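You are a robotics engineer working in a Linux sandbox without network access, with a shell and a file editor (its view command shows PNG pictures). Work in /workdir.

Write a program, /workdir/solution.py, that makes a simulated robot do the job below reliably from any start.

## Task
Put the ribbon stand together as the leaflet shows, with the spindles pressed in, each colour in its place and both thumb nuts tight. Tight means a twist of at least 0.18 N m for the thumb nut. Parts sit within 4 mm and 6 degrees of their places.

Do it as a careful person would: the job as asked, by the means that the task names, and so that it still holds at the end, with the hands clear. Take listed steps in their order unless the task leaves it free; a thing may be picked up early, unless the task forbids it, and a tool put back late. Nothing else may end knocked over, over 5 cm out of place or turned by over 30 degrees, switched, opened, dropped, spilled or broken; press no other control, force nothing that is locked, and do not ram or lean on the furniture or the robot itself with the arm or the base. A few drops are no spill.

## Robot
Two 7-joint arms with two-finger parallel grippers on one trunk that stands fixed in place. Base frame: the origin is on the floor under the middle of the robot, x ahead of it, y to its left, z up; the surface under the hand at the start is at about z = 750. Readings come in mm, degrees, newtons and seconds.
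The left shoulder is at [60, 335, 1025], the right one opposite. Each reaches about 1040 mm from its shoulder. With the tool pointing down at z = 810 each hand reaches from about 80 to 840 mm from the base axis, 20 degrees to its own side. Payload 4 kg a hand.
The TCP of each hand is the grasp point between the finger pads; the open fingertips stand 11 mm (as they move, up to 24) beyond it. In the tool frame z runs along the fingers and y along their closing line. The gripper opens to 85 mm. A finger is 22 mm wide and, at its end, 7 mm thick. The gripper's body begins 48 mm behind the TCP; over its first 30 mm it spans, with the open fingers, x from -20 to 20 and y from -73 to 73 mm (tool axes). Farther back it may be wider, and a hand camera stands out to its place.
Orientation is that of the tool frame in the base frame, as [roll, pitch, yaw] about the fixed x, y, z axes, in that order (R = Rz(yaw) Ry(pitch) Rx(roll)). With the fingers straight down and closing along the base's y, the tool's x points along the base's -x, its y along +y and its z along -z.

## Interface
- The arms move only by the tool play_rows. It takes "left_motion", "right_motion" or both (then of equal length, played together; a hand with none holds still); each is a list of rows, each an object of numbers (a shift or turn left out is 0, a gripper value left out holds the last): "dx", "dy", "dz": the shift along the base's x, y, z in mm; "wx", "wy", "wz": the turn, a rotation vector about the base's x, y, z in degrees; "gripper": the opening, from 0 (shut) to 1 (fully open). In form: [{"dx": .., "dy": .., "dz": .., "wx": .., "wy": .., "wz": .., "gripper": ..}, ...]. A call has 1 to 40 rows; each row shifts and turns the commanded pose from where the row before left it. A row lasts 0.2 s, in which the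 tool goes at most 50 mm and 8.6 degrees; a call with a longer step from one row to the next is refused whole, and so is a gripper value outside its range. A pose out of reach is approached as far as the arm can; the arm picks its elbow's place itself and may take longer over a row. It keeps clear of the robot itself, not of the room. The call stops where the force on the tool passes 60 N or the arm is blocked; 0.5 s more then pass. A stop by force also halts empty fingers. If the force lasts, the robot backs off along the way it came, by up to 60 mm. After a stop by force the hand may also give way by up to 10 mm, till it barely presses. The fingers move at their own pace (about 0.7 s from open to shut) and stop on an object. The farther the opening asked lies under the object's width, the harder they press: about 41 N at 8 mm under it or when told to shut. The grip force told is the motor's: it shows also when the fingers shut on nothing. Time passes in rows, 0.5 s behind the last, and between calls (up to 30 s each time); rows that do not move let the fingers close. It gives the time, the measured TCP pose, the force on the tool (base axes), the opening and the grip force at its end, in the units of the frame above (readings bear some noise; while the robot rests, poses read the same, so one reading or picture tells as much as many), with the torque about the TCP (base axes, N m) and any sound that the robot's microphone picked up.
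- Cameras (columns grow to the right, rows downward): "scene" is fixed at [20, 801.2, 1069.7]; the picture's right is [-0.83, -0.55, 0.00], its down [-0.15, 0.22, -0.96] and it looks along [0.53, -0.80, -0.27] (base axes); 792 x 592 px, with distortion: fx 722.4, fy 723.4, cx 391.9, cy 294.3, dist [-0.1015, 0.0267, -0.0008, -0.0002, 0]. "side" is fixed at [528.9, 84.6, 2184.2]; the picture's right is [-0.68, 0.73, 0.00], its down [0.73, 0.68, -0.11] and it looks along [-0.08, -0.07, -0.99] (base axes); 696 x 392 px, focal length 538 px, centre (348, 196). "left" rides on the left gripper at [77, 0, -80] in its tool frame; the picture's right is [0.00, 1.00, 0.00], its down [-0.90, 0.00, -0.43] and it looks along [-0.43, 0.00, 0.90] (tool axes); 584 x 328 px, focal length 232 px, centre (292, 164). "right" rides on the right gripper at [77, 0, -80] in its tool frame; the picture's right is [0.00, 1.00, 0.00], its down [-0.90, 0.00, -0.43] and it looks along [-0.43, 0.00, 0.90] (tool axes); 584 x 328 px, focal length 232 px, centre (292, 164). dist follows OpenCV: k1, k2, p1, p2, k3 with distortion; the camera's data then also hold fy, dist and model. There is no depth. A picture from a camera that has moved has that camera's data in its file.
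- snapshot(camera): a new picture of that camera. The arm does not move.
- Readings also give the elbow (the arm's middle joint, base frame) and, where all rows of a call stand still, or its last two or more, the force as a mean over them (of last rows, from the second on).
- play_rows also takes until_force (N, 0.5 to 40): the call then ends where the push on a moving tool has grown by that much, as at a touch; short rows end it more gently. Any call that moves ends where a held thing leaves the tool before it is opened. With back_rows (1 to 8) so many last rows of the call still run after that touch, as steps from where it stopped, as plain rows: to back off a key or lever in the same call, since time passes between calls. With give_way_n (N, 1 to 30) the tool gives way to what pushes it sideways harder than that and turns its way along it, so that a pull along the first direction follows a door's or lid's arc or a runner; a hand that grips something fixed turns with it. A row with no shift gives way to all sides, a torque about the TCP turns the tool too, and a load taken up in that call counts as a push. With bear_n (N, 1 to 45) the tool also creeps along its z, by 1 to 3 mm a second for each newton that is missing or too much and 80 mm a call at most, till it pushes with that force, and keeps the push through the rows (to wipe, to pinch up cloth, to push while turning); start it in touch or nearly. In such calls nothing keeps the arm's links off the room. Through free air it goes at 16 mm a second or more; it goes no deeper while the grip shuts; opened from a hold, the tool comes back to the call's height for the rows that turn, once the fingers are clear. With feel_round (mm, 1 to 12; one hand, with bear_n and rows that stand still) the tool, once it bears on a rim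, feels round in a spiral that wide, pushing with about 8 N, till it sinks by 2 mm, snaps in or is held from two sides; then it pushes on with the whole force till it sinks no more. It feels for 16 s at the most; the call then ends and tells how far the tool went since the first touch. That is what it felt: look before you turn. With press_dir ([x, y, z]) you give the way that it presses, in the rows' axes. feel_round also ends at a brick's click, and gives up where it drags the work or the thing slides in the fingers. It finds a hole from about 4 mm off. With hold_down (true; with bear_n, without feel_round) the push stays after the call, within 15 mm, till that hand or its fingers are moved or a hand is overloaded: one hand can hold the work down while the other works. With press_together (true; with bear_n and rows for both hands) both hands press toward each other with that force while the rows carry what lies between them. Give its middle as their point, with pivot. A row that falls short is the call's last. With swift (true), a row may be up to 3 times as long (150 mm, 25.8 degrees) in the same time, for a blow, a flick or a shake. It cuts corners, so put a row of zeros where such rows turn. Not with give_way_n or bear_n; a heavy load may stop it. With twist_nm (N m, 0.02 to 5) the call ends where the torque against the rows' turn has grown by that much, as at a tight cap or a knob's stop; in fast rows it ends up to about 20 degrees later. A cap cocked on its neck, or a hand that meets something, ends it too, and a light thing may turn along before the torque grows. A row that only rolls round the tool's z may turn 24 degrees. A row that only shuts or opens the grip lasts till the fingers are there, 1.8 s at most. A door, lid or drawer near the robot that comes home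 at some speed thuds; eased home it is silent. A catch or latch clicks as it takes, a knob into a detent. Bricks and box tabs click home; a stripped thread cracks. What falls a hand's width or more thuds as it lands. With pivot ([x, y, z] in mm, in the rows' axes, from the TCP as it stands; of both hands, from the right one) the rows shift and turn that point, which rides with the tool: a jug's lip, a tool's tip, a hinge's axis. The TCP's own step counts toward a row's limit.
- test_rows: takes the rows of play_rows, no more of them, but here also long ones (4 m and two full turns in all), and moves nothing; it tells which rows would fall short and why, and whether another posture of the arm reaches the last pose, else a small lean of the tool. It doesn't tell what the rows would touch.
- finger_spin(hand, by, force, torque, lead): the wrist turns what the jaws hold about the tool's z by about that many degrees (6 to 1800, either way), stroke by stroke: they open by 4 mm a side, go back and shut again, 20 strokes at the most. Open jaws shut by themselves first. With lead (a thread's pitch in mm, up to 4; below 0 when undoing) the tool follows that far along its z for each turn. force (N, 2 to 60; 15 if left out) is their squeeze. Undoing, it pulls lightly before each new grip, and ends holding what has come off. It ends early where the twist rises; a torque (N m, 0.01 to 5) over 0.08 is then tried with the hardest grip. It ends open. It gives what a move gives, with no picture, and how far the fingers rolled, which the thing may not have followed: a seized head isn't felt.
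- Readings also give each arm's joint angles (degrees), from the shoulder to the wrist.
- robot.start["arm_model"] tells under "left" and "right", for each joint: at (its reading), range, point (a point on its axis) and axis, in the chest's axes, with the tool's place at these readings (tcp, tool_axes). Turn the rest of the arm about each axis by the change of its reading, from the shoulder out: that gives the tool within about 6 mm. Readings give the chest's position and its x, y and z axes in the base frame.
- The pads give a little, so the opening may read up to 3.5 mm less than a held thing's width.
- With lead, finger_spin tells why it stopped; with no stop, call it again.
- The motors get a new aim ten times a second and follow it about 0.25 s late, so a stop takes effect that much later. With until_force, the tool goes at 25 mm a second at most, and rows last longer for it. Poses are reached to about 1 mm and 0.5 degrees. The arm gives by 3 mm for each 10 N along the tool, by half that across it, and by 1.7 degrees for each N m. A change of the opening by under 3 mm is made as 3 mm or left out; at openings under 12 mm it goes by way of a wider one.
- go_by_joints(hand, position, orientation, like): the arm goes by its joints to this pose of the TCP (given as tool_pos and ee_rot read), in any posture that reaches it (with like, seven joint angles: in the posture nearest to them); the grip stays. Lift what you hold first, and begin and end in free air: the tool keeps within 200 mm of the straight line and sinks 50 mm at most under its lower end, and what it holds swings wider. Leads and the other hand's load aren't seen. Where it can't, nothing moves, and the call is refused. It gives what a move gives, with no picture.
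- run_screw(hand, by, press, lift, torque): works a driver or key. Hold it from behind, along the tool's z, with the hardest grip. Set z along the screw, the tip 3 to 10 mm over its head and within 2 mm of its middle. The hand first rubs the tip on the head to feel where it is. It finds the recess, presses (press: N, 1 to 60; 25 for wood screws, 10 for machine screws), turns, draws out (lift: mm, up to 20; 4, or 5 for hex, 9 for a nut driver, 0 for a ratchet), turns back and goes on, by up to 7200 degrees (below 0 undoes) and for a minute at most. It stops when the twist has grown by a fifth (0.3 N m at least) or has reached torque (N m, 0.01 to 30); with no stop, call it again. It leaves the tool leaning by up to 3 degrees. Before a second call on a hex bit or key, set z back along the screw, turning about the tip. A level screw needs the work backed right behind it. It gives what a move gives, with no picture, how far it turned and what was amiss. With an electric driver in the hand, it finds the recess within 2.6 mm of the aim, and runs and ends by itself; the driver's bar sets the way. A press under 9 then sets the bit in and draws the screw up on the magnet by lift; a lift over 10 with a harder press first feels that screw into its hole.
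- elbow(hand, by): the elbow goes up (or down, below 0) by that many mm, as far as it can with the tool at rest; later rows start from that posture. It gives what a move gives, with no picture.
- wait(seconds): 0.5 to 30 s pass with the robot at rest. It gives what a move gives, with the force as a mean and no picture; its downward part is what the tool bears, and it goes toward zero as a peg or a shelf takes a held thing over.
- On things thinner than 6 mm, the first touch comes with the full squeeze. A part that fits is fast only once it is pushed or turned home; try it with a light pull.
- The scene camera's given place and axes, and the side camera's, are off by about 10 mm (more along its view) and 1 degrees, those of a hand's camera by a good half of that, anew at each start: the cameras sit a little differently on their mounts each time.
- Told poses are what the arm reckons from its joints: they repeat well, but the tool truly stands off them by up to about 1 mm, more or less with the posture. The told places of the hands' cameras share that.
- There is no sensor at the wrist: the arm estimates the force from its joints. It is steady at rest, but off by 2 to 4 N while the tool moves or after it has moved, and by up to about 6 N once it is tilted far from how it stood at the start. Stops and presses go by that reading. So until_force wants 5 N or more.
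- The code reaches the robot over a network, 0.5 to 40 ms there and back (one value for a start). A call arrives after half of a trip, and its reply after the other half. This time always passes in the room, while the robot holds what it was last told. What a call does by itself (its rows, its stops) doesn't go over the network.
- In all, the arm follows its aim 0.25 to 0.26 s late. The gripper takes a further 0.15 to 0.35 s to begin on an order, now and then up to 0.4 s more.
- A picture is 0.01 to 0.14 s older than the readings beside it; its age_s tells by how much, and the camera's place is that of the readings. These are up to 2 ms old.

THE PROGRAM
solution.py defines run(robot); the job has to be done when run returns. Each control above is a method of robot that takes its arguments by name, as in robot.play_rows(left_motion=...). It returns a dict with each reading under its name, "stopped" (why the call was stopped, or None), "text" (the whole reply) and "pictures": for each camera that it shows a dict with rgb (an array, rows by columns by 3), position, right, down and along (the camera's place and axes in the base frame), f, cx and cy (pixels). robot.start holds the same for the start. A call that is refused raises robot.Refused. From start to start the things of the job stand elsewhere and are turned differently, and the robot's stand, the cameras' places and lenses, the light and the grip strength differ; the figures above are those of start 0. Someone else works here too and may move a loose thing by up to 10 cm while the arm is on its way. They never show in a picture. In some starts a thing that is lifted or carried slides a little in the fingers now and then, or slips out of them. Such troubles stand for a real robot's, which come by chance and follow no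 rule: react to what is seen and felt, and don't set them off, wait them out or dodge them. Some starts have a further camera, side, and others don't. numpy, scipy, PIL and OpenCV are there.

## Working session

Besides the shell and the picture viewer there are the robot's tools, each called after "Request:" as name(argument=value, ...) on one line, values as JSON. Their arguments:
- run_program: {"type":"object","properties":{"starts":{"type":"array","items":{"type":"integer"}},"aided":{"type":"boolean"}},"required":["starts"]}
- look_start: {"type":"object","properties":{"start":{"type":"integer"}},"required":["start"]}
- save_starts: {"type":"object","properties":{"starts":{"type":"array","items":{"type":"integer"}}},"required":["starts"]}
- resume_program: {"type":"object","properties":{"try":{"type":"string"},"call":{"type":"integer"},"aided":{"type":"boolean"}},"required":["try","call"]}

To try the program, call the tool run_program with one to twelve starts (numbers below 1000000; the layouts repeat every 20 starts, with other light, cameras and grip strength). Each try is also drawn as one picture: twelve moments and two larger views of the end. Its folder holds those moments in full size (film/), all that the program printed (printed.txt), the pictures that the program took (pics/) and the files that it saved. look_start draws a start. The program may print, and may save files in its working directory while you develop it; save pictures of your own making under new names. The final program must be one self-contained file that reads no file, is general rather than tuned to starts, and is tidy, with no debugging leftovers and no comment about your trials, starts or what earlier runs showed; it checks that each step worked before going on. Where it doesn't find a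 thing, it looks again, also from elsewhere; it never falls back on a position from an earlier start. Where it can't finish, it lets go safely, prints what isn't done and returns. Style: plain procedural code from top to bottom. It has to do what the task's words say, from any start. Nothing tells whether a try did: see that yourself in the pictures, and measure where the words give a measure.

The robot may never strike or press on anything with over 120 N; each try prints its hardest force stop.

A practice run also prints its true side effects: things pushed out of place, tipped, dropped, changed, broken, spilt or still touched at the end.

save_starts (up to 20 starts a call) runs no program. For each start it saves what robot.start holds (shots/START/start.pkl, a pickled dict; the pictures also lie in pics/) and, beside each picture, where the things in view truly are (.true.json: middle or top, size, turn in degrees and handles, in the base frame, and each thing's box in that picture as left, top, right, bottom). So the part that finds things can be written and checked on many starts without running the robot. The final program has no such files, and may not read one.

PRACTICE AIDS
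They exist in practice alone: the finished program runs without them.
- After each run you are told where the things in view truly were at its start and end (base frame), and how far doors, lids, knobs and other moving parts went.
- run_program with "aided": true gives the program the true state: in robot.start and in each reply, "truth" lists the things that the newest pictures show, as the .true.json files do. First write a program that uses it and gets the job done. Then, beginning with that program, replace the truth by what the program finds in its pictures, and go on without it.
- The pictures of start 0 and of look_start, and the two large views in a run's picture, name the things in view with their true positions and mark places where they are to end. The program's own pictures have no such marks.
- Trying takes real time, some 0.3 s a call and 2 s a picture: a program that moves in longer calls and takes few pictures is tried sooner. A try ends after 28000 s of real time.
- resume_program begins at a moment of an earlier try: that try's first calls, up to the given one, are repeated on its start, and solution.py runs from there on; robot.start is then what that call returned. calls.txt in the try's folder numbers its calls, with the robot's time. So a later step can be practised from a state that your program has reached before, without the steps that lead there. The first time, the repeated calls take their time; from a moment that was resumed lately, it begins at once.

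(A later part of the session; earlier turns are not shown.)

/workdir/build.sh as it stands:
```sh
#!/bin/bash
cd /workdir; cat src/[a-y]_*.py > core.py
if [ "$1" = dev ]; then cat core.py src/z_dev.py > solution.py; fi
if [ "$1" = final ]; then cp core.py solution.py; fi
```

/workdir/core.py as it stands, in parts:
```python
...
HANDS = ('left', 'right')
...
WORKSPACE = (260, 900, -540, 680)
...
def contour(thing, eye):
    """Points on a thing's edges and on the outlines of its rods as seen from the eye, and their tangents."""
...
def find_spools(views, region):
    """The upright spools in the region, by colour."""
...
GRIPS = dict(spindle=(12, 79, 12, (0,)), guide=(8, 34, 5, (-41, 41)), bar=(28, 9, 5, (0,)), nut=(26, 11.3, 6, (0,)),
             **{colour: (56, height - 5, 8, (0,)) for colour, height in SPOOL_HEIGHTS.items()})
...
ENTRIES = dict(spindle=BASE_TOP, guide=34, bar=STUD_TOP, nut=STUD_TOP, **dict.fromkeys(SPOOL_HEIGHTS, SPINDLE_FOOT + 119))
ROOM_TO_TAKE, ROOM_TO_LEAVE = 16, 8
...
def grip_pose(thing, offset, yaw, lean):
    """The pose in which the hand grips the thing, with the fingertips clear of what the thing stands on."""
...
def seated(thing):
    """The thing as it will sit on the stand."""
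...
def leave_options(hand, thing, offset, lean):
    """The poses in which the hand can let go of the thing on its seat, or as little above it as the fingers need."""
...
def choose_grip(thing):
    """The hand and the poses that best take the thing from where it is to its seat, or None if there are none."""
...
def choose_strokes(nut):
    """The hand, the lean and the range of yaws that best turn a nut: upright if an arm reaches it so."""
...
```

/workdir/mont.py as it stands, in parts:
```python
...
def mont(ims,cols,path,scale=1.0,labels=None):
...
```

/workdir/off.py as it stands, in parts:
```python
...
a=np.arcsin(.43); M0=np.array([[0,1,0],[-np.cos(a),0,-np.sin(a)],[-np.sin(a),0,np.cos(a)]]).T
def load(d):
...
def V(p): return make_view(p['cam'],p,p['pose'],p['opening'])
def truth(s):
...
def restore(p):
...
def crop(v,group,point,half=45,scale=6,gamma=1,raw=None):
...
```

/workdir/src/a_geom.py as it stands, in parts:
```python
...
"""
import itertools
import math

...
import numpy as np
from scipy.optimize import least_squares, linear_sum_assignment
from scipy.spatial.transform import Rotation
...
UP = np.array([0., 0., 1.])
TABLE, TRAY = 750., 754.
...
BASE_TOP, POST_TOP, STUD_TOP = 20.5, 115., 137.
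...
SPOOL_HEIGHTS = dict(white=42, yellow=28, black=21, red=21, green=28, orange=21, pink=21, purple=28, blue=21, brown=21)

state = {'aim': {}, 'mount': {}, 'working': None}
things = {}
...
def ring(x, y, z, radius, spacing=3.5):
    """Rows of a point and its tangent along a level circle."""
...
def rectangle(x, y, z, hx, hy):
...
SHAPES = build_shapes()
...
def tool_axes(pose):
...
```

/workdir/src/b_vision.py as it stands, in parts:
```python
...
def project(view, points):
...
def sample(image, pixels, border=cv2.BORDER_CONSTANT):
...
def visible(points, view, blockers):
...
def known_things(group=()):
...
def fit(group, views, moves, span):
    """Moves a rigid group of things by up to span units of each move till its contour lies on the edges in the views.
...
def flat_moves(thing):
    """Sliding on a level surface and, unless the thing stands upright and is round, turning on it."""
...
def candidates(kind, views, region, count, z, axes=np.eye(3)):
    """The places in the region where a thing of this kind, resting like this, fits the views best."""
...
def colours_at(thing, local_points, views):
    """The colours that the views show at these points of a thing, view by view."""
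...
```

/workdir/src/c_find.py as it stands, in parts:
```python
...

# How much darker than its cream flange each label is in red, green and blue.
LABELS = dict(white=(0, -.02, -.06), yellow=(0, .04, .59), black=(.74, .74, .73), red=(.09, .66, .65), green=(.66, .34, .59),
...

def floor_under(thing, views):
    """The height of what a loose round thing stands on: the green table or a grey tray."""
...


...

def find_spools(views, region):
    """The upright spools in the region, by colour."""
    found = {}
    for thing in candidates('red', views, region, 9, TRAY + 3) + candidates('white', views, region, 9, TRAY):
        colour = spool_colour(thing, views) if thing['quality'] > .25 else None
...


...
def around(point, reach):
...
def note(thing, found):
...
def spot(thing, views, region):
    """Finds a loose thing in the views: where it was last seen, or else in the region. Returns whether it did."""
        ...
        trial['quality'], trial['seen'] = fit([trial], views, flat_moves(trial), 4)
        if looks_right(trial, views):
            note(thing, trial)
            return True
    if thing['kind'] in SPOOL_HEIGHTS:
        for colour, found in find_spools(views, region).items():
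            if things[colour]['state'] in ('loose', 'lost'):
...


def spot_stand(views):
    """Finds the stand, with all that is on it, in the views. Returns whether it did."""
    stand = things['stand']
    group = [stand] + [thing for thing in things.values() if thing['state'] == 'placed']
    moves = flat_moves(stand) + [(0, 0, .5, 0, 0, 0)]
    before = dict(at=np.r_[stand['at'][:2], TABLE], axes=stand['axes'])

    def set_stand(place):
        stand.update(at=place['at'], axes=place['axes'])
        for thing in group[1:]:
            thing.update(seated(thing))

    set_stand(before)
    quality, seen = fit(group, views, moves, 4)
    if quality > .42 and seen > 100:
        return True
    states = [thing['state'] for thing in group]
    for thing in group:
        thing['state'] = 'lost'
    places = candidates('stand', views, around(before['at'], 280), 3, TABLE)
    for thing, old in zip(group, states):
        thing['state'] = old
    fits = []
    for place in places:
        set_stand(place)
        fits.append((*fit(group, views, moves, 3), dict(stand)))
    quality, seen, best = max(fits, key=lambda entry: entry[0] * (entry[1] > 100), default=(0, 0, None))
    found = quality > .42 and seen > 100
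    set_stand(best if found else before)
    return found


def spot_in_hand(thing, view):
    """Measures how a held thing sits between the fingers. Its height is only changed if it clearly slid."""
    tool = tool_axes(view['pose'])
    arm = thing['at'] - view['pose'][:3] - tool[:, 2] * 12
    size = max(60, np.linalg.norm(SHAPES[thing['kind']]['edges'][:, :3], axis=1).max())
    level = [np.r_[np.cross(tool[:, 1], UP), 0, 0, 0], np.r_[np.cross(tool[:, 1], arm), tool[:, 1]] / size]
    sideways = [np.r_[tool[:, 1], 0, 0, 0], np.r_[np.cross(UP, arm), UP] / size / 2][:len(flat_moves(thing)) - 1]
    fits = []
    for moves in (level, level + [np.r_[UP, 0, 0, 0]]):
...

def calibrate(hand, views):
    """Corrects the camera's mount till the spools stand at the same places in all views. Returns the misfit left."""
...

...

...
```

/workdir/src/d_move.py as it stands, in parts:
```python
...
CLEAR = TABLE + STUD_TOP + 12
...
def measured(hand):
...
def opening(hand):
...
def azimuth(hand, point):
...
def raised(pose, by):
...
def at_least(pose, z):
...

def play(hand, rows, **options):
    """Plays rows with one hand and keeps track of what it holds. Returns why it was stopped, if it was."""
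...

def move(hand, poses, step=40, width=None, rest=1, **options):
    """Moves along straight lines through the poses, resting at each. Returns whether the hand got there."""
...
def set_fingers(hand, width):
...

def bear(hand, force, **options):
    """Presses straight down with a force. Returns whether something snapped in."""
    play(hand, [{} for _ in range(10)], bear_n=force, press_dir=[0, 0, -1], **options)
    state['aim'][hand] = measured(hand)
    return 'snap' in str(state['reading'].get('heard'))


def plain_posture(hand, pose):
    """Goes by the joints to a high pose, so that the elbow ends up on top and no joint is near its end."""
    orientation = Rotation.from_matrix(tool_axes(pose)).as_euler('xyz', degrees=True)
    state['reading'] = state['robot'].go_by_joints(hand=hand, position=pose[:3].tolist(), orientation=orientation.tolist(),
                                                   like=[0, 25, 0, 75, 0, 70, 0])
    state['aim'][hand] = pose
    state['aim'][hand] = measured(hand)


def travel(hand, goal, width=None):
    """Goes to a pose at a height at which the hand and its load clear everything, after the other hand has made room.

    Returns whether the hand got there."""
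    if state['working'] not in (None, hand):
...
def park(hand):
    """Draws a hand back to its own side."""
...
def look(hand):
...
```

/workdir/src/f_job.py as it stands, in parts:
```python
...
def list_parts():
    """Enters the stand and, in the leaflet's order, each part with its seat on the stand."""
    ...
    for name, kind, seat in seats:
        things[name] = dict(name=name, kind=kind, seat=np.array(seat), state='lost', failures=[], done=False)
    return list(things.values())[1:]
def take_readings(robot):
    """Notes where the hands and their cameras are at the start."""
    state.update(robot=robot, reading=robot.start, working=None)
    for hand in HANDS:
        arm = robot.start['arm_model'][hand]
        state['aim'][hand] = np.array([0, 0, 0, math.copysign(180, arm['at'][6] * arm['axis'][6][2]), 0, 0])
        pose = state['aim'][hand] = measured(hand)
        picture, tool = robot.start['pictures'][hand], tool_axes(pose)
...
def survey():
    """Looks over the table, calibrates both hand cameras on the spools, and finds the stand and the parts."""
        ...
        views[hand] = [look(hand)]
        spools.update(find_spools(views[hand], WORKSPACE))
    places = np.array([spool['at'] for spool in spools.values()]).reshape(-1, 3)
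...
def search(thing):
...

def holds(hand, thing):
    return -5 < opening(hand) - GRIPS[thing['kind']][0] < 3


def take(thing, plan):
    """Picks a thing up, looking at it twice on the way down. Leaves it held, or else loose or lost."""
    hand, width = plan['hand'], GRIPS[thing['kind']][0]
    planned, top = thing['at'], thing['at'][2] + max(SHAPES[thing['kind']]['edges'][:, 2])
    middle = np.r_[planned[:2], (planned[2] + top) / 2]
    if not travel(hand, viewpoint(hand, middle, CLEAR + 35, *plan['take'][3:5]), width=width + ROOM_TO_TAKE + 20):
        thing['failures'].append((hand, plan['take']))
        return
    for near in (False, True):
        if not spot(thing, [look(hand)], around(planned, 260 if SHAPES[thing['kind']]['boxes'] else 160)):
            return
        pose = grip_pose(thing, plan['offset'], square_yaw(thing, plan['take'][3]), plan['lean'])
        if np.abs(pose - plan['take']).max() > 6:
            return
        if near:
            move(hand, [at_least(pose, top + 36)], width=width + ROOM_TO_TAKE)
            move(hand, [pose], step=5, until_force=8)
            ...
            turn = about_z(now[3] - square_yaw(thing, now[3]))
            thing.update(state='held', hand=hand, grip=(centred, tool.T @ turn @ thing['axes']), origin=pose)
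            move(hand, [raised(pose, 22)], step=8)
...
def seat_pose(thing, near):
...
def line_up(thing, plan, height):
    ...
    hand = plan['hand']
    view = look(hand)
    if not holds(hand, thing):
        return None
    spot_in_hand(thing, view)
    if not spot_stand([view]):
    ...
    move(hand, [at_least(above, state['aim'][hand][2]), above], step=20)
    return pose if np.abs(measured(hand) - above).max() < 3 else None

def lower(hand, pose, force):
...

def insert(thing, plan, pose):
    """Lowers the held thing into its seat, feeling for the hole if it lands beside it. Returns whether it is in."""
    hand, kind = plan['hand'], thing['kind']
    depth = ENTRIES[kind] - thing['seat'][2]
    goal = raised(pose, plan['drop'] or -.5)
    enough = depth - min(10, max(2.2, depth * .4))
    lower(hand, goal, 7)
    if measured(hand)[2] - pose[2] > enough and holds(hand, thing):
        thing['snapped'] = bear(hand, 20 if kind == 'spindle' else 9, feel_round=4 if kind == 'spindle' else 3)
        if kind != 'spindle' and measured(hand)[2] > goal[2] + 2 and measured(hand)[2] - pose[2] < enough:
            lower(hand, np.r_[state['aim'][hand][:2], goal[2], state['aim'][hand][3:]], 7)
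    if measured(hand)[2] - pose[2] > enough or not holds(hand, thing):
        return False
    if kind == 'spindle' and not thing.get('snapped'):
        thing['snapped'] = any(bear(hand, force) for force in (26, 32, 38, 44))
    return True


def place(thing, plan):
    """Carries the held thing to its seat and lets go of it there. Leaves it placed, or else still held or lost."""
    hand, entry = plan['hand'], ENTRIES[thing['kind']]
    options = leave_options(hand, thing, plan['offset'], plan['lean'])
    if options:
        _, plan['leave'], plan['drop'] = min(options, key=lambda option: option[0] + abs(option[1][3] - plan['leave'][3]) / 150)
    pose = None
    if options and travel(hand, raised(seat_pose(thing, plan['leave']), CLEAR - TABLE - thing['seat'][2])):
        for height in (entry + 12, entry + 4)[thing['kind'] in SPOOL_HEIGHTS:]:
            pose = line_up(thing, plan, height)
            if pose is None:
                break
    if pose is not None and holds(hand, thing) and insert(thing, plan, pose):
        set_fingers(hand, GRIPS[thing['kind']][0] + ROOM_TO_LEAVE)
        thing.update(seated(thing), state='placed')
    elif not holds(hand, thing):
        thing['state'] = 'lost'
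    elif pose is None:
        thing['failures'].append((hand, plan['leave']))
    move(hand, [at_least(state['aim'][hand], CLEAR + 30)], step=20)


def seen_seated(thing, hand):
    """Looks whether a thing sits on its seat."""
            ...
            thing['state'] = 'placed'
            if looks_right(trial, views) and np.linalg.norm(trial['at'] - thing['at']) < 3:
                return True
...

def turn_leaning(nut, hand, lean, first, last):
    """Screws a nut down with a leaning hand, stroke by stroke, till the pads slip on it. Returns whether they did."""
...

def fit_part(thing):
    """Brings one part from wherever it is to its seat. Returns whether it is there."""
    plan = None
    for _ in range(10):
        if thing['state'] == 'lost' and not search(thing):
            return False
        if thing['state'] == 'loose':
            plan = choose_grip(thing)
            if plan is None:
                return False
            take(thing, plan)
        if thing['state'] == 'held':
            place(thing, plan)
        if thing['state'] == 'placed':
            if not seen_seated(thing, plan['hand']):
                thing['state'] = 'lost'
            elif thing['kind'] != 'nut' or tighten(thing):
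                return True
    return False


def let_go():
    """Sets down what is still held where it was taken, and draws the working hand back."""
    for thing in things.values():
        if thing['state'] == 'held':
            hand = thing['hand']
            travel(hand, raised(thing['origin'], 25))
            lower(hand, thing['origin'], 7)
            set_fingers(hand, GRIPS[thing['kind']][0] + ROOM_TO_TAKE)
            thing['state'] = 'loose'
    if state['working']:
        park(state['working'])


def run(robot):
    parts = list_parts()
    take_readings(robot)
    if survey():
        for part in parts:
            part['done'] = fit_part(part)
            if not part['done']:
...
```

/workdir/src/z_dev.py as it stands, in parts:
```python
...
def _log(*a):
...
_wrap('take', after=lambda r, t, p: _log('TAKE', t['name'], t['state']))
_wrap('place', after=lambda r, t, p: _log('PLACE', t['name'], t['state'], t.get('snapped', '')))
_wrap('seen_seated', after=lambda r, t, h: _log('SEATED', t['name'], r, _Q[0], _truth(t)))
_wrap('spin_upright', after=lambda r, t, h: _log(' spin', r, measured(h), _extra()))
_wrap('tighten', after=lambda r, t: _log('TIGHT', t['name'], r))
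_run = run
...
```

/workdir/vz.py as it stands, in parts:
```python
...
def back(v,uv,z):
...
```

```bash
cd /workdir && python - <<'E'
def sub(path, old, new):
    s=open(path).read(); assert s.count(old)==1,(path,old[:60],s.count(old)); open(path,'w').write(s.replace(old,new))
def between(path, a, b, new):
    s=open(path).read(); i=s.index(a); j=s.index(b,i) if b else len(s); open(path,'w').write(s[:i]+new+s[j:])

sub('src/a_geom.py','import itertools\n','import colorsys\nimport itertools\n')
sub('src/a_geom.py','from scipy.optimize import least_squares, linear_sum_assignment','from scipy.optimize import least_squares')
sub('src/a_geom.py',"state = {'aim': {}, 'mount': {}, 'working': None}","state = {'aim': {}, 'mount': {}, 'working': None, 'snaps': 0}")

between('src/c_find.py','# How much darker','def floor_under','''# The ranges of hue, saturation and brightness of each spool's label, taken relative to the flange beside it.
LABELS = dict(
    white=((-60, 300), (0, .14), (.95, 1.25)), black=((-60, 300), (0, .22), (.1, .48)), pink=((-48, -10), (.14, .5), (.7, 1.1)),
    red=((-9, 8), (.45, .85), (.55, 1.05)), brown=((10, 34), (.25, .65), (.3, .8)), orange=((14, 44), (.35, .9), (.8, 1.1)),
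    yellow=((44, 68), (.2, .85), (.85, 1.1)), green=((110, 155), (.28, .7), (.4, .9)), blue=((208, 238), (.38, .85), (.6, 1.05)),
    purple=((252, 288), (.3, .7), (.4, .95)))
LEAST_QUALITY = dict(stand=.4, bar=.45, guide=.5, spindle=.45, nut=.42, white=.35)


def spool_colour(thing, views):
    """The colour of the spool whose top lies where this thing's top does, or None if there is none."""
    circles = [np.r_[0, 0, SPOOL_HEIGHTS[thing['kind']]] + radius * ring(0, 0, 0, 1, .2)[:, :3] for radius in (24.8, 18.5, 3)]
    circles = [thing['at'] + circle @ thing['axes'].T for circle in circles]
    ratios = []
    for view in views:
        flange, label, hole = (sample(view['rgb'], project(view, circle)) for circle in circles)
        shown = [visible(circle, view, known_things([thing])) for circle in circles]
        both = shown[0] & shown[1]
        if both.mean() > .3:
            cream = np.median(flange[both], 0)
            has_hole = shown[2].mean() < .3 or thing['state'] == 'placed' or np.percentile(hole[shown[2]], 30) < .6 * cream.mean()
            if has_hole and cream.min() > max(60, .68 * cream.max()):
                ratios.append(np.median(label[both] / (flange[both] + 1), 0))
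    if not ratios:
        return None
    hue, saturation, brightness = colorsys.rgb_to_hsv(*np.median(ratios, 0))
    tint = ((hue * 360 + 60) % 360 - 60, saturation, brightness)
    return next((colour for colour, ranges in LABELS.items() if all(a <= x <= b for x, (a, b) in zip(tint, ranges))), None)


def looks_right(thing, views, expected=False):
    """Whether a fitted thing has edges and colours enough to be the real one. Where it is expected, less will do."""
    kind = thing['kind']
    if thing['quality'] < LEAST_QUALITY.get(kind, .45) or thing['seen'] < 20:
        return False
    if kind in LABELS:
        colour = spool_colour(thing, views)
        return colour == kind or (expected and colour is None and thing['quality'] > .6)
    probes = dict(stand=rectangle(0, 0, BASE_TOP, 48, 138), bar=rectangle(0, 0, 12, 10, 138), guide=rectangle(0, 0, 40, 1, 65),
                  nut=ring(0, 0, 14.3, 10), spindle=ring(0, 0, 119, 1))[kind]
    shown = colours_at(thing, probes, views)
    tints = [np.median(colours, 0) + 1 for colours in shown]
    if kind in ('stand', 'bar'):
        return any(r > g > b and b < .8 * r for r, g, b in tints)
    if kind == 'nut':
        return any(b < .88 * min(r, g) and r > .95 * g for r, g, b in tints)
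    return all(tint.min() > .6 * tint.max() for tint in tints) or kind == 'spindle'


''')
sub('src/c_find.py',"""        if looks_right(trial, views):
            note(thing, trial)""","""        if looks_right(trial, views, expected=True):
            note(thing, trial)""")
between('src/c_find.py','def spot_stand','def calibrate','''def spot_stand(views):
    """Finds the stand, with all that is on it, in the views. Returns whether it did."""
    stand = things['stand']
    group = [stand] + [thing for thing in things.values() if thing['state'] == 'placed']
    before = dict(stand)

    def set_stand(place):
        stand.update(at=np.r_[place['at'][:2], TABLE], axes=place['axes'])
        for thing in group[1:]:
            thing.update(seated(thing))

    def fit_stand(place, span):
        set_stand(place)
        quality, seen = fit(group, views, flat_moves(stand) + [(0, 0, .5, 0, 0, 0)], span)
        return quality * (seen > 100), dict(stand)

    quality, best = fit_stand(before, 4)
    if quality < .42:
        for thing in group:
            thing['state'] = 'lost'
        places = candidates('stand', views, around(before['at'], 280), 3, TABLE)
        for thing in group:
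            thing['state'] = 'loose' if thing is stand else 'placed'
        quality, best = max((fit_stand(place, 3) for place in places), key=lambda entry: entry[0], default=(0, None))
    set_stand(before if quality < .42 else best)
    return quality >= .42


def spot_in_hand(thing, view):
    """Measures how a held thing sits between the fingers. Its height and tilt are only changed if it clearly slid."""
    tool = tool_axes(view['pose'])
    arm = thing['at'] - view['pose'][:3] - tool[:, 2] * 12
    size = max(60, np.linalg.norm(SHAPES[thing['kind']]['edges'][:, :3], axis=1).max())
    level = [np.r_[np.cross(tool[:, 1], UP), 0, 0, 0]]
    sliding = [np.r_[np.cross(tool[:, 1], arm), tool[:, 1]] / size, np.r_[UP, 0, 0, 0]]
    sideways = [np.r_[tool[:, 1], 0, 0, 0], np.r_[np.cross(UP, arm), UP] / size / 2][:1 + bool(SHAPES[thing['kind']]['boxes'])]
    kept, slid = dict(thing), dict(thing)
    for trial, moves, span in ((kept, level, 4), (slid, level + sliding, 8)):
        fit([trial], [view], moves, span)
        trial['quality'], _ = fit([trial], [view], moves + sideways, 1)
    tilt = math.degrees(Rotation.from_matrix(slid['axes'].T @ kept['axes']).magnitude())
    changed = abs(slid['at'][2] - kept['at'][2]) > 2.5 or tilt > 2.5
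    best = slid if changed and slid['quality'] > kept['quality'] + (.03 if thing['blocked'] else .18) else kept
    if best['quality'] > .35:
        thing.update(at=best['at'], axes=best['axes'], grip=((best['at'] - view['pose'][:3]) @ tool, tool.T @ best['axes']))
    return best['quality'] > .35


''')

between('src/d_move.py','def play(','def move(','''def holds(hand, thing):
    return -5 < opening(hand) - GRIPS[thing['kind']][0] < 3


def play(hand, rows, **options):
    """Plays rows with one hand and keeps track of what it holds and hears. Returns why it was stopped, if it was."""
    for i in range(0, len(rows), 40):
        state['reading'] = state['robot'].play_rows(**{hand + '_motion': rows[i:i + 40]}, **options)
        state['snaps'] += 'snap' in str(state['reading'].get('heard'))
        if state['reading']['stopped']:
            break
    for thing in things.values():
        if thing['state'] == 'held' and thing['hand'] == hand:
            pose, (offset, axes) = measured(hand), thing['grip']
            thing['at'], thing['axes'] = pose[:3] + tool_axes(pose) @ offset, tool_axes(pose) @ axes
            thing['state'] = 'held' if holds(hand, thing) else 'lost'
    return state['reading']['stopped']


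''')
between('src/d_move.py','def bear(','def travel(','''def bear(hand, force, **options):
    """Presses straight down with a force."""
    play(hand, [{} for _ in range(10)], bear_n=force, press_dir=[0, 0, -1], **options)
    state['aim'][hand] = measured(hand)


def plain_posture(hand, pose):
    """Goes by the joints to a high pose, so that the elbow ends up on top and no joint is near its end."""
    orientation = Rotation.from_matrix(tool_axes(pose)).as_euler('xyz', degrees=True)
    try:
        state['reading'] = state['robot'].go_by_joints(hand=hand, position=pose[:3].tolist(), orientation=orientation.tolist(),
                                                       like=[0, 25, 0, 75, 0, 70, 0])
    except state['robot'].Refused:
        move(hand, [pose])
        return
    state['aim'][hand] = pose
    state['aim'][hand] = measured(hand)


''')

sub('src/f_job.py','''def holds(hand, thing):
    return -5 < opening(hand) - GRIPS[thing['kind']][0] < 3


''','')
sub('src/f_job.py',"""around(planned, 260 if SHAPES[thing['kind']]['boxes'] else 160)):
            return
""","""around(planned, 260 if SHAPES[thing['kind']]['boxes'] else 160)):
            thing['failures'].append((hand, plan['take']))
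            return
""")
sub('src/f_job.py',"turn @ thing['axes']), origin=pose)","turn @ thing['axes']), origin=pose, blocked=False)")
between('src/f_job.py','def insert(','def seen_seated','''def insert(thing, plan, pose):
    """Lowers the held thing into its seat, feeling for the hole if it lands beside it. Returns whether it is in."""
    hand, kind, snaps = plan['hand'], thing['kind'], state['snaps']
    depth = ENTRIES[kind] - thing['seat'][2]
    goal = raised(pose, plan['drop'] or -.5)
    entered = pose[2] + depth - min(10, max(2.2, depth * .4))
    lower(hand, goal, 7)
    if measured(hand)[2] > entered and thing['state'] == 'held':
        bear(hand, 20 if kind == 'spindle' else 9, feel_round=4 if kind == 'spindle' else 3)
        if kind != 'spindle' and goal[2] + 2 < measured(hand)[2] < entered:
            lower(hand, np.r_[state['aim'][hand][:2], goal[2], state['aim'][hand][3:]], 7)
    if thing['state'] != 'held' or (measured(hand)[2] > entered and state['snaps'] == snaps):
        thing['blocked'] = True
        return False
    if kind == 'spindle':
        for force in (26, 32, 38, 44):
            if state['snaps'] == snaps:
                bear(hand, force)
        thing['fast'] = state['snaps'] > snaps
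    return True


def place(thing, plan):
    """Carries the held thing to its seat and lets go of it there. Leaves it placed, or else still held or lost."""
    hand, entry = plan['hand'], ENTRIES[thing['kind']]
    options = leave_options(hand, thing, plan['offset'], plan['lean'])
    if options:
        _, plan['leave'], plan['drop'] = min(options, key=lambda option: option[0] + abs(option[1][3] - plan['leave'][3]) / 150)
    pose = None
    if options and travel(hand, raised(seat_pose(thing, plan['leave']), CLEAR - TABLE - thing['seat'][2])):
        for height in (entry + 12, entry + 4)[thing['kind'] in SPOOL_HEIGHTS:]:
            pose = line_up(thing, plan, height)
            if pose is None:
                break
    if pose is None:
        thing['failures'].append((hand, plan['leave']))
    elif insert(thing, plan, pose):
        set_fingers(hand, GRIPS[thing['kind']][0] + ROOM_TO_LEAVE)
        thing.update(seated(thing), state='placed')
    move(hand, [at_least(state['aim'][hand], CLEAR + 30)], step=20)


''')
sub('src/f_job.py',"""    view = look(hand)
    if not holds(hand, thing):
        return None
    spot_in_hand""","""    if thing['state'] != 'held':
        return None
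    view = look(hand)
    spot_in_hand""")
sub('src/f_job.py',"return pose if np.abs(measured(hand) - above).max() < 3 else None","return pose if thing['state'] == 'held' and np.abs(measured(hand) - above).max() < 3 else None")
sub('src/f_job.py',"if looks_right(trial, views) and np.linalg.norm","if looks_right(trial, views, expected=True) and np.linalg.norm")
between('src/f_job.py','def turn_leaning(','def fit_part(','''def screwed_down(nut, by):
    """Notes that a nut has gone down its stud by this much, as far as the bar lets it."""
    nut['seat'][2] = max(POST_TOP + 12, nut['seat'][2] - by)
    nut.update(seated(nut))


def felt_twists(hand, stroke):
    """Makes a stroke step by step, and returns the torque against it at each step."""
    twists = []
    for pose in stroke:
        move(hand, [pose], rest=0)
        twists.append(state['reading'][hand + '_torque'][2])
    return twists


def turn_leaning(nut, hand, lean, first, last):
    """Screws a nut down with a leaning hand, stroke by stroke, till it twists back firmly. Returns whether it did."""
    yaws = np.linspace(first, last, math.ceil((first - last) / 7.5) + 1)
    stroke = [grip_pose(nut, 0, yaw, lean) for yaw in yaws]
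    free, twists = np.mean(felt_twists(hand, stroke[1:])), []
    for count in range(int(3300 / (first - last))):
        screwed_down(nut, (first - last) / 360)
        stroke = [grip_pose(nut, 0, yaw, lean) for yaw in yaws]
        move(hand, stroke[::-1], rest=0)
        set_fingers(hand, 0)
        if not holds(hand, nut):
            break
        if nut['seat'][2] < POST_TOP + 12.6 or count < 2:
            twists += felt_twists(hand, stroke[1:])
        else:
            move(hand, stroke[1:], rest=0)
        if not holds(hand, nut):
            break
        set_fingers(hand, GRIPS['nut'][0] + 10)
        if nut['seat'][2] == POST_TOP + 12 and np.mean(twists[-24:]) - free > .17:
            return True
    return False


def spin_upright(nut, hand):
    """Screws a nut down with an upright hand till the twist says that it is tight. Returns whether it did."""
    for _ in range(5):
        before = measured(hand)[2]
        state['reading'] = state['robot'].finger_spin(hand=hand, by=900, torque=.25, lead=1, force=25)
        state['aim'][hand][3] = azimuth(hand, nut['at'])
        state['aim'][hand] = measured(hand)
        screwed_down(nut, before - measured(hand)[2])
        if state['reading']['stopped']:
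            break
    return 'twist' in str(state['reading']['stopped']) and nut['seat'][2] < POST_TOP + 14


def tighten(nut):
    """Screws a nut that sits on its stud down tight. Returns whether it is."""
    strokes = choose_strokes(nut)
    if not strokes:
        return False
    lean, hand, first, last = strokes
    yaw = first if lean else (first + last) / 2
    travel(hand, raised(grip_pose(nut, 0, yaw, lean), 35), width=GRIPS['nut'][0] + ROOM_TO_TAKE)
    if not spot_stand([look(hand)]):
        return False
    pose = grip_pose(nut, 0, yaw, lean)
    move(hand, [raised(pose, 15)])
    tight = lower(hand, pose, 8) < 3 and (turn_leaning(nut, hand, lean, first, last) if lean else spin_upright(nut, hand))
    set_fingers(hand, GRIPS['nut'][0] + ROOM_TO_TAKE)
    move(hand, [at_least(state['aim'][hand], CLEAR + 40)], step=20)
    return tight


''')
between('src/f_job.py','def fit_part(',None,'''def fit_part(thing):
    """Brings one part from wherever it is to its seat. Returns whether it is there."""
    plan = None
    for _ in range(10):
        if thing['state'] == 'lost' and not search(thing):
            return False
        if thing['state'] == 'loose':
            plan = choose_grip(thing)
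            if plan is None:
                return False
            take(thing, plan)
        if thing['state'] == 'held':
            place(thing, plan)
        if thing['state'] == 'placed':
            if seen_seated(thing, plan['hand']):
                return True
            thing['state'] = 'lost'
    return False


def let_go():
    """Sets down what is still held where it was taken, and draws the working hand back."""
    for thing in things.values():
        if thing['state'] == 'held':
            hand = thing['hand']
            travel(hand, raised(thing['origin'], 25))
            lower(hand, thing['origin'], 7)
            set_fingers(hand, GRIPS[thing['kind']][0] + ROOM_TO_TAKE)
    if state['working']:
        park(state['working'])


def run(robot):
    parts = list_parts()
    take_readings(robot)
    try:
        for part in parts if survey() else []:
            if not fit_part(part):
                break
            if part['kind'] == 'nut':
                part['fast'] = tighten(part) or tighten(part)
    except robot.Refused as refusal:
        print('The robot refused a move:', refusal)
    let_go()
    undone = [part['name'] + (' (not fast)' if part['state'] == 'placed' else '') for part in parts
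              if part['state'] != 'placed' or not part['fast']]
    print('Not done: ' + ', '.join(undone) if undone else 'The ribbon stand is put together.')
''')
sub('src/f_job.py',"state='lost', failures=[], done=False)","state='lost', failures=[], fast=kind not in ('spindle', 'nut'))")
sub('src/f_job.py',"seat=np.array(seat)","seat=np.array(seat, float)")
sub('src/z_dev.py',"t['state'], t.get('snapped', '')))","t['state'], t.get('fast', '')))")
sub('src/z_dev.py',"_wrap('tighten'","_wrap('felt_twists', after=lambda r, h, s: _log(' TWISTS', r, round(np.mean(r), 3), opening(h)))\n_wrap('tighten'")
E
./build.sh dev && python -c "import core" && cat > t33.py <<'E'
from off import *
import collections
# replay spot() for takes, and spot_in_hand, seen_seated on stored pictures
C=collections.Counter()
for d in sorted(glob.glob('runs/014_*')):
    s=load(d); final=s[-1]['mount']
    for i,p in enumerate(s):
        if d.endswith('51') and i>86: continue
        v=restore(dict(p,mount=final))
        for t in p['truth'] or []:
            c=[k for k in SPOOL_HEIGHTS if k in t['name'] and 'spool' in t['name']]
            if not c or things[c[0]]['state']=='held': continue
            c=c[0]; h=SPOOL_HEIGHTS[c]
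            tr=dict(kind=c,at=np.array(t['centre'],float)-UP*h/2,axes=np.eye(3),state=things[c]['state'])
            old=things[c]['state']; things[c]['state']='lost'
            q,n=fit([tr],[v],flat_moves(tr),1)
            if q>.45 and n>60 and np.linalg.norm(tr['at']-v['eye'])<450:
                r=spool_colour(tr,[v]); k='ok' if r==c else 'none' if r is None else 'WRONG'; C[k]+=1
                if k!='ok' and n>75: print(d,i,c,r,round(q,2),n,old,p['tag'])
            things[c]['state']=old
print(C)
E
python t33.py
```

```text
Counter({'ok': 1311})
```

```bash
cd /workdir && cat > t34.py <<'E'
from off import *
for d in sorted(glob.glob('runs/014_*')):
    s=load(d); final=s[-1]['mount']; state['mount'].update(final); list_parts()
    vs={h:[V(p) for p in s[:8] if p['cam']==h] for h in HANDS}
    T={t['name'].split()[0]:np.array(t['centre']) for t in truth(s[:8]) if 'spool' in t['name']}
    first={}
    for h in HANDS: first.update(find_spools(vs[h][:1],WORKSPACE))
    f={}
    for h in HANDS: f.update(find_spools(vs[h],WORKSPACE))
    print(d,len(first),max(np.abs(x['at']-T[c])[:2].max() for c,x in first.items()).round(1),len(f),max(np.abs(x['at']-T[c])[:2].max() for c,x in f.items()).round(1))
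    for i,p in enumerate(s):
        if p['tag']!='line_up': continue
        v=restore(p); t=[t for t in things.values() if t['state']=='held']
        if not t: continue
        t=t[0]; t['blocked']=False; a=t['at'].copy(); ok=spot_in_hand(t,v)
        if abs(t['at'][2]-a[2])>1 or not ok: print('  ',i,t['name'],ok,t['at']-a)
E
python t34.py
```

```text
runs/014_start40 9 1.5 10 1.5
runs/014_start41 10 1.1 10 1.0
runs/014_start43 9 219.5 10 219.5
runs/014_start44 9 817.9 10 1.6
   15 spindle 2 True [-1.83 -1.33 -4.02]
runs/014_start51 10 1.5 10 1.5
runs/014_start52 10 2.2 10 2.1
```

```bash
cd /workdir && cat > t35.py <<'E'
from off import *
ims=[]
for d,n in (('runs/014_start43',4),('runs/014_start44',1)):
    s=load(d); final=s[-1]['mount']; state['mount'].update(final); list_parts()
    vs={h:[V(p) for p in s[:8] if p['cam']==h] for h in HANDS}
    T={t['name'].split()[0]:np.array(t['centre']) for t in truth(s[:8]) if 'spool' in t['name']}
    for h in HANDS:
        for c,x in find_spools(vs[h][:n],WORKSPACE).items():
            if np.abs(x['at']-T[c])[:2].max()>5:
                print(d,h,c,x['at'],x['quality'],x['seen'])
                v=max(vs[h][:n],key=lambda v:visible(contour(x,v['eye'])[0],v,[x]).sum())
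                ims.append(crop(v,[x],x['at']+UP*SPOOL_HEIGHTS[c],60,4))
s=load('runs/014_start44'); p=s[15]; v=restore(p); t=things['spindle 2']; t['blocked']=False
ims.append(crop(v,[t],t['at']+UP*40,60,4)); 
import core
f=core.fit
def g(*a):
    r=f(*a); print(r,a[0][0]['at']); return r
core.fit=g
spot_in_hand(t,v); ims.append(crop(v,[t],t['at']+UP*40,60,4))
mont(ims,4,'v/m.png')
E
python t35.py
```

```text
runs/014_start43 right brown [519.45 239.39 754.  ] 0.5922310152987823 46
runs/014_start43 right white [546.89 176.53 750.  ] 0.393203301629569 66
runs/014_start44 right white [ 496.41 -261.88  754.  ] 0.45667053036084543 66
(0.2705756422377653, 49) [540.37 142.5  899.1 ]
(0.4188046931612131, 46) [541.37 141.71 899.1 ]
(0.401814252859742, 51) [540.12 142.46 895.7 ]
(0.6195489957289146, 33) [540.32 141.5  895.08]
```

View /workdir/v/m.png

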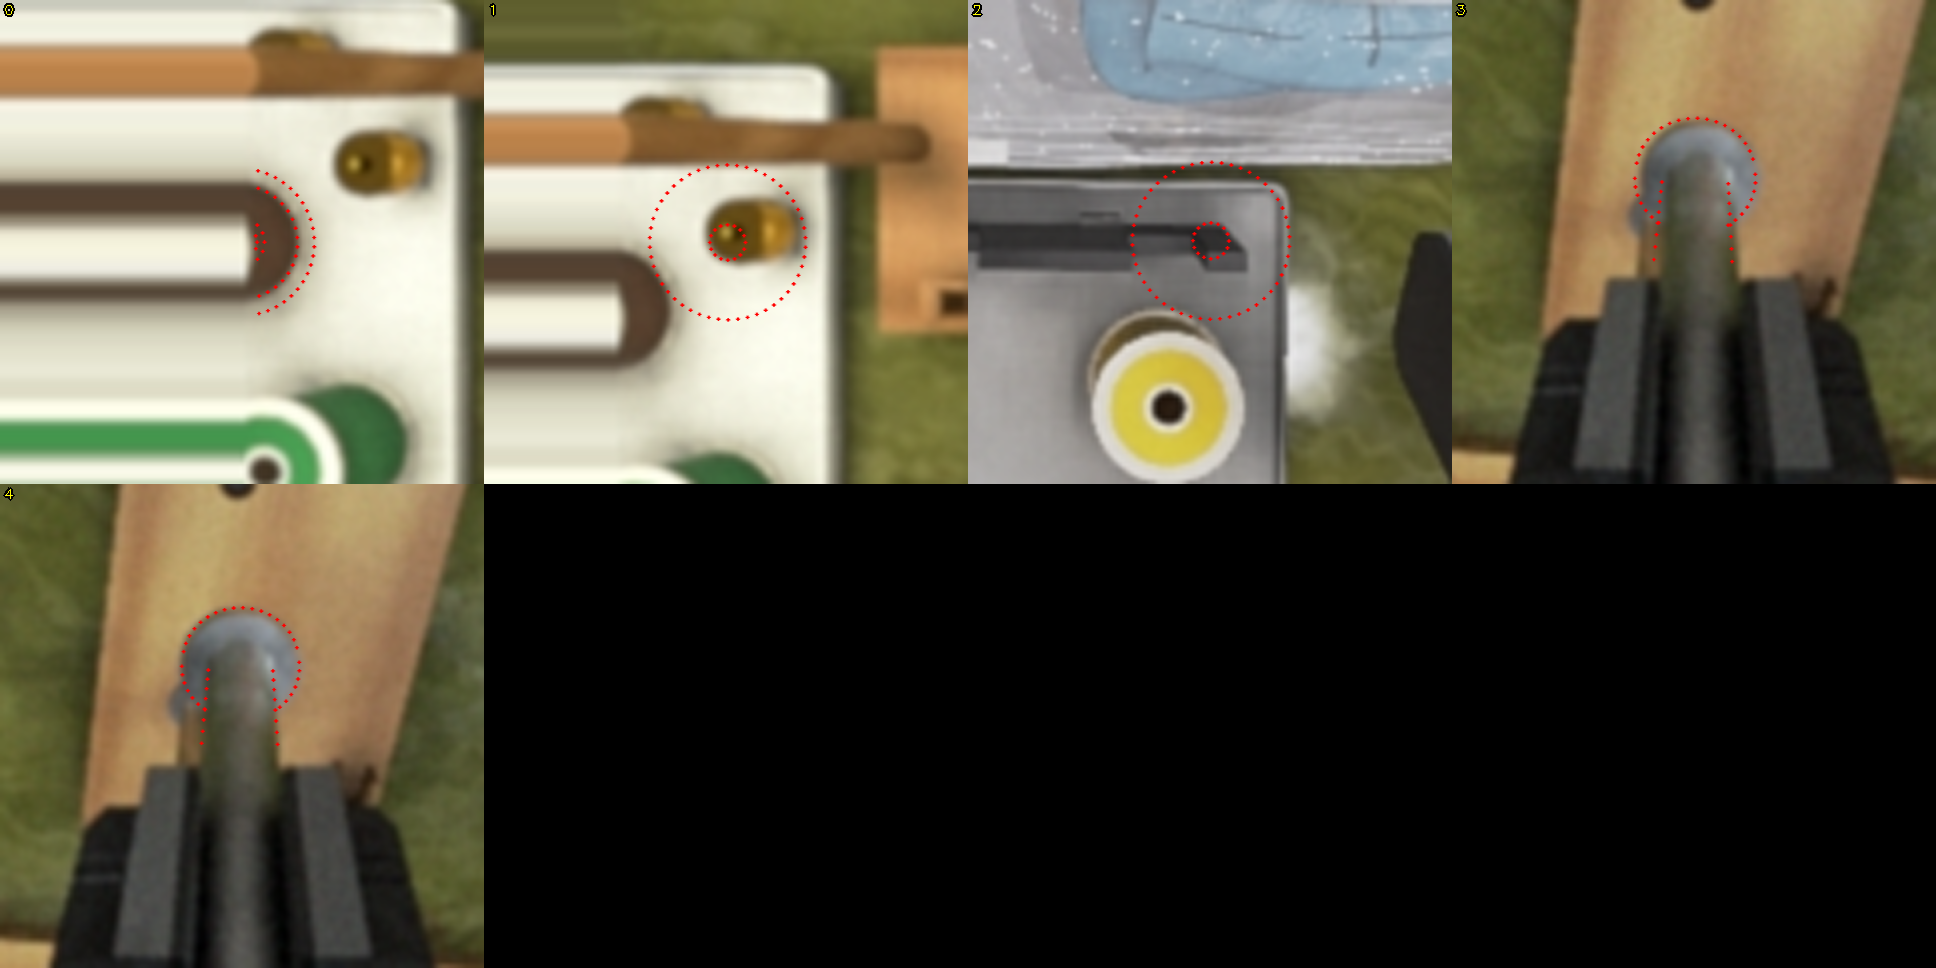

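```bash
cd /workdir && cat > ed.py <<'E'
def sub(path, old, new):
    path='/workdir/src/'+path; s=open(path).read(); assert s.count(old)==1,(path,old[:60],s.count(old)); open(path,'w').write(s.replace(old,new))
def between(path, a, b, new):
    path='/workdir/src/'+path; s=open(path).read(); i=s.index(a); j=s.index(b,i) if b else len(s); open(path,'w').write(s[:i]+new+s[j:])
E
python - <<'E'
from ed import *
sub('c_find.py',"white=((-60, 300), (0, .14), (.95, 1.25))","white=((195, 255), (.015, .16), (1, 1.25))")
sub('c_find.py',"trial['quality'], _ = fit([trial], [view], moves + sideways, 1)","trial['quality'], trial['seen'] = fit([trial], [view], moves + sideways, 1)")
sub('c_find.py',"""    best = slid if changed and slid['quality'] > kept['quality'] + (.03 if thing['blocked'] else .18) else kept
""","""    gain = (slid['quality'] * slid['seen'] - kept['quality'] * kept['seen']) / max(1, slid['seen'], kept['seen'])
    best = slid if changed and gain > (.03 if thing['blocked'] else .15) else kept
""")
sub('c_find.py',"""def find_spools(views, region):
    \"\"\"The upright spools in the region, by colour.\"\"\"
    found = {}
""","""def find_spools(views, region, found):
    \"\"\"Adds the upright spools in the region to those found so far, keeping the best seen one of each colour.\"\"\"
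""")
sub('c_find.py',"find_spools(views, region).items()","find_spools(views, region, {}).items()")
sub('f_job.py',"spools.update(find_spools(views[hand], WORKSPACE))","find_spools(views[hand], WORKSPACE, spools)")
sub('f_job.py',"""    for hand in HANDS:
        for colour, found in find_spools(views[hand], regions[hand]).items():
            note(things[colour], found)
""","""    spools = {}
    for hand in HANDS:
        find_spools(views[hand], regions[hand], spools)
    for colour, found in spools.items():
        note(things[colour], found)
""")
E
./build.sh dev; sed -i 's/first.update(find_spools(vs\[h\]\[:1\],WORKSPACE))/find_spools(vs[h][:1],WORKSPACE,first)/; s/f.update(find_spools(vs\[h\],WORKSPACE))/find_spools(vs[h],WORKSPACE,f)/' t34.py; python t34.py & python t33.py; wait
```

```text
runs/014_start40 9 1.5 10 1.5
runs/014_start41 10 1.1 10 1.0
runs/014_start43 9 1.4 10 1.5
runs/014_start44 8 1.7 10 1.6
runs/014_start51 10 0.8 10 0.8
runs/014_start52 10 2.2 10 2.1
Counter({'ok': 1311})
```

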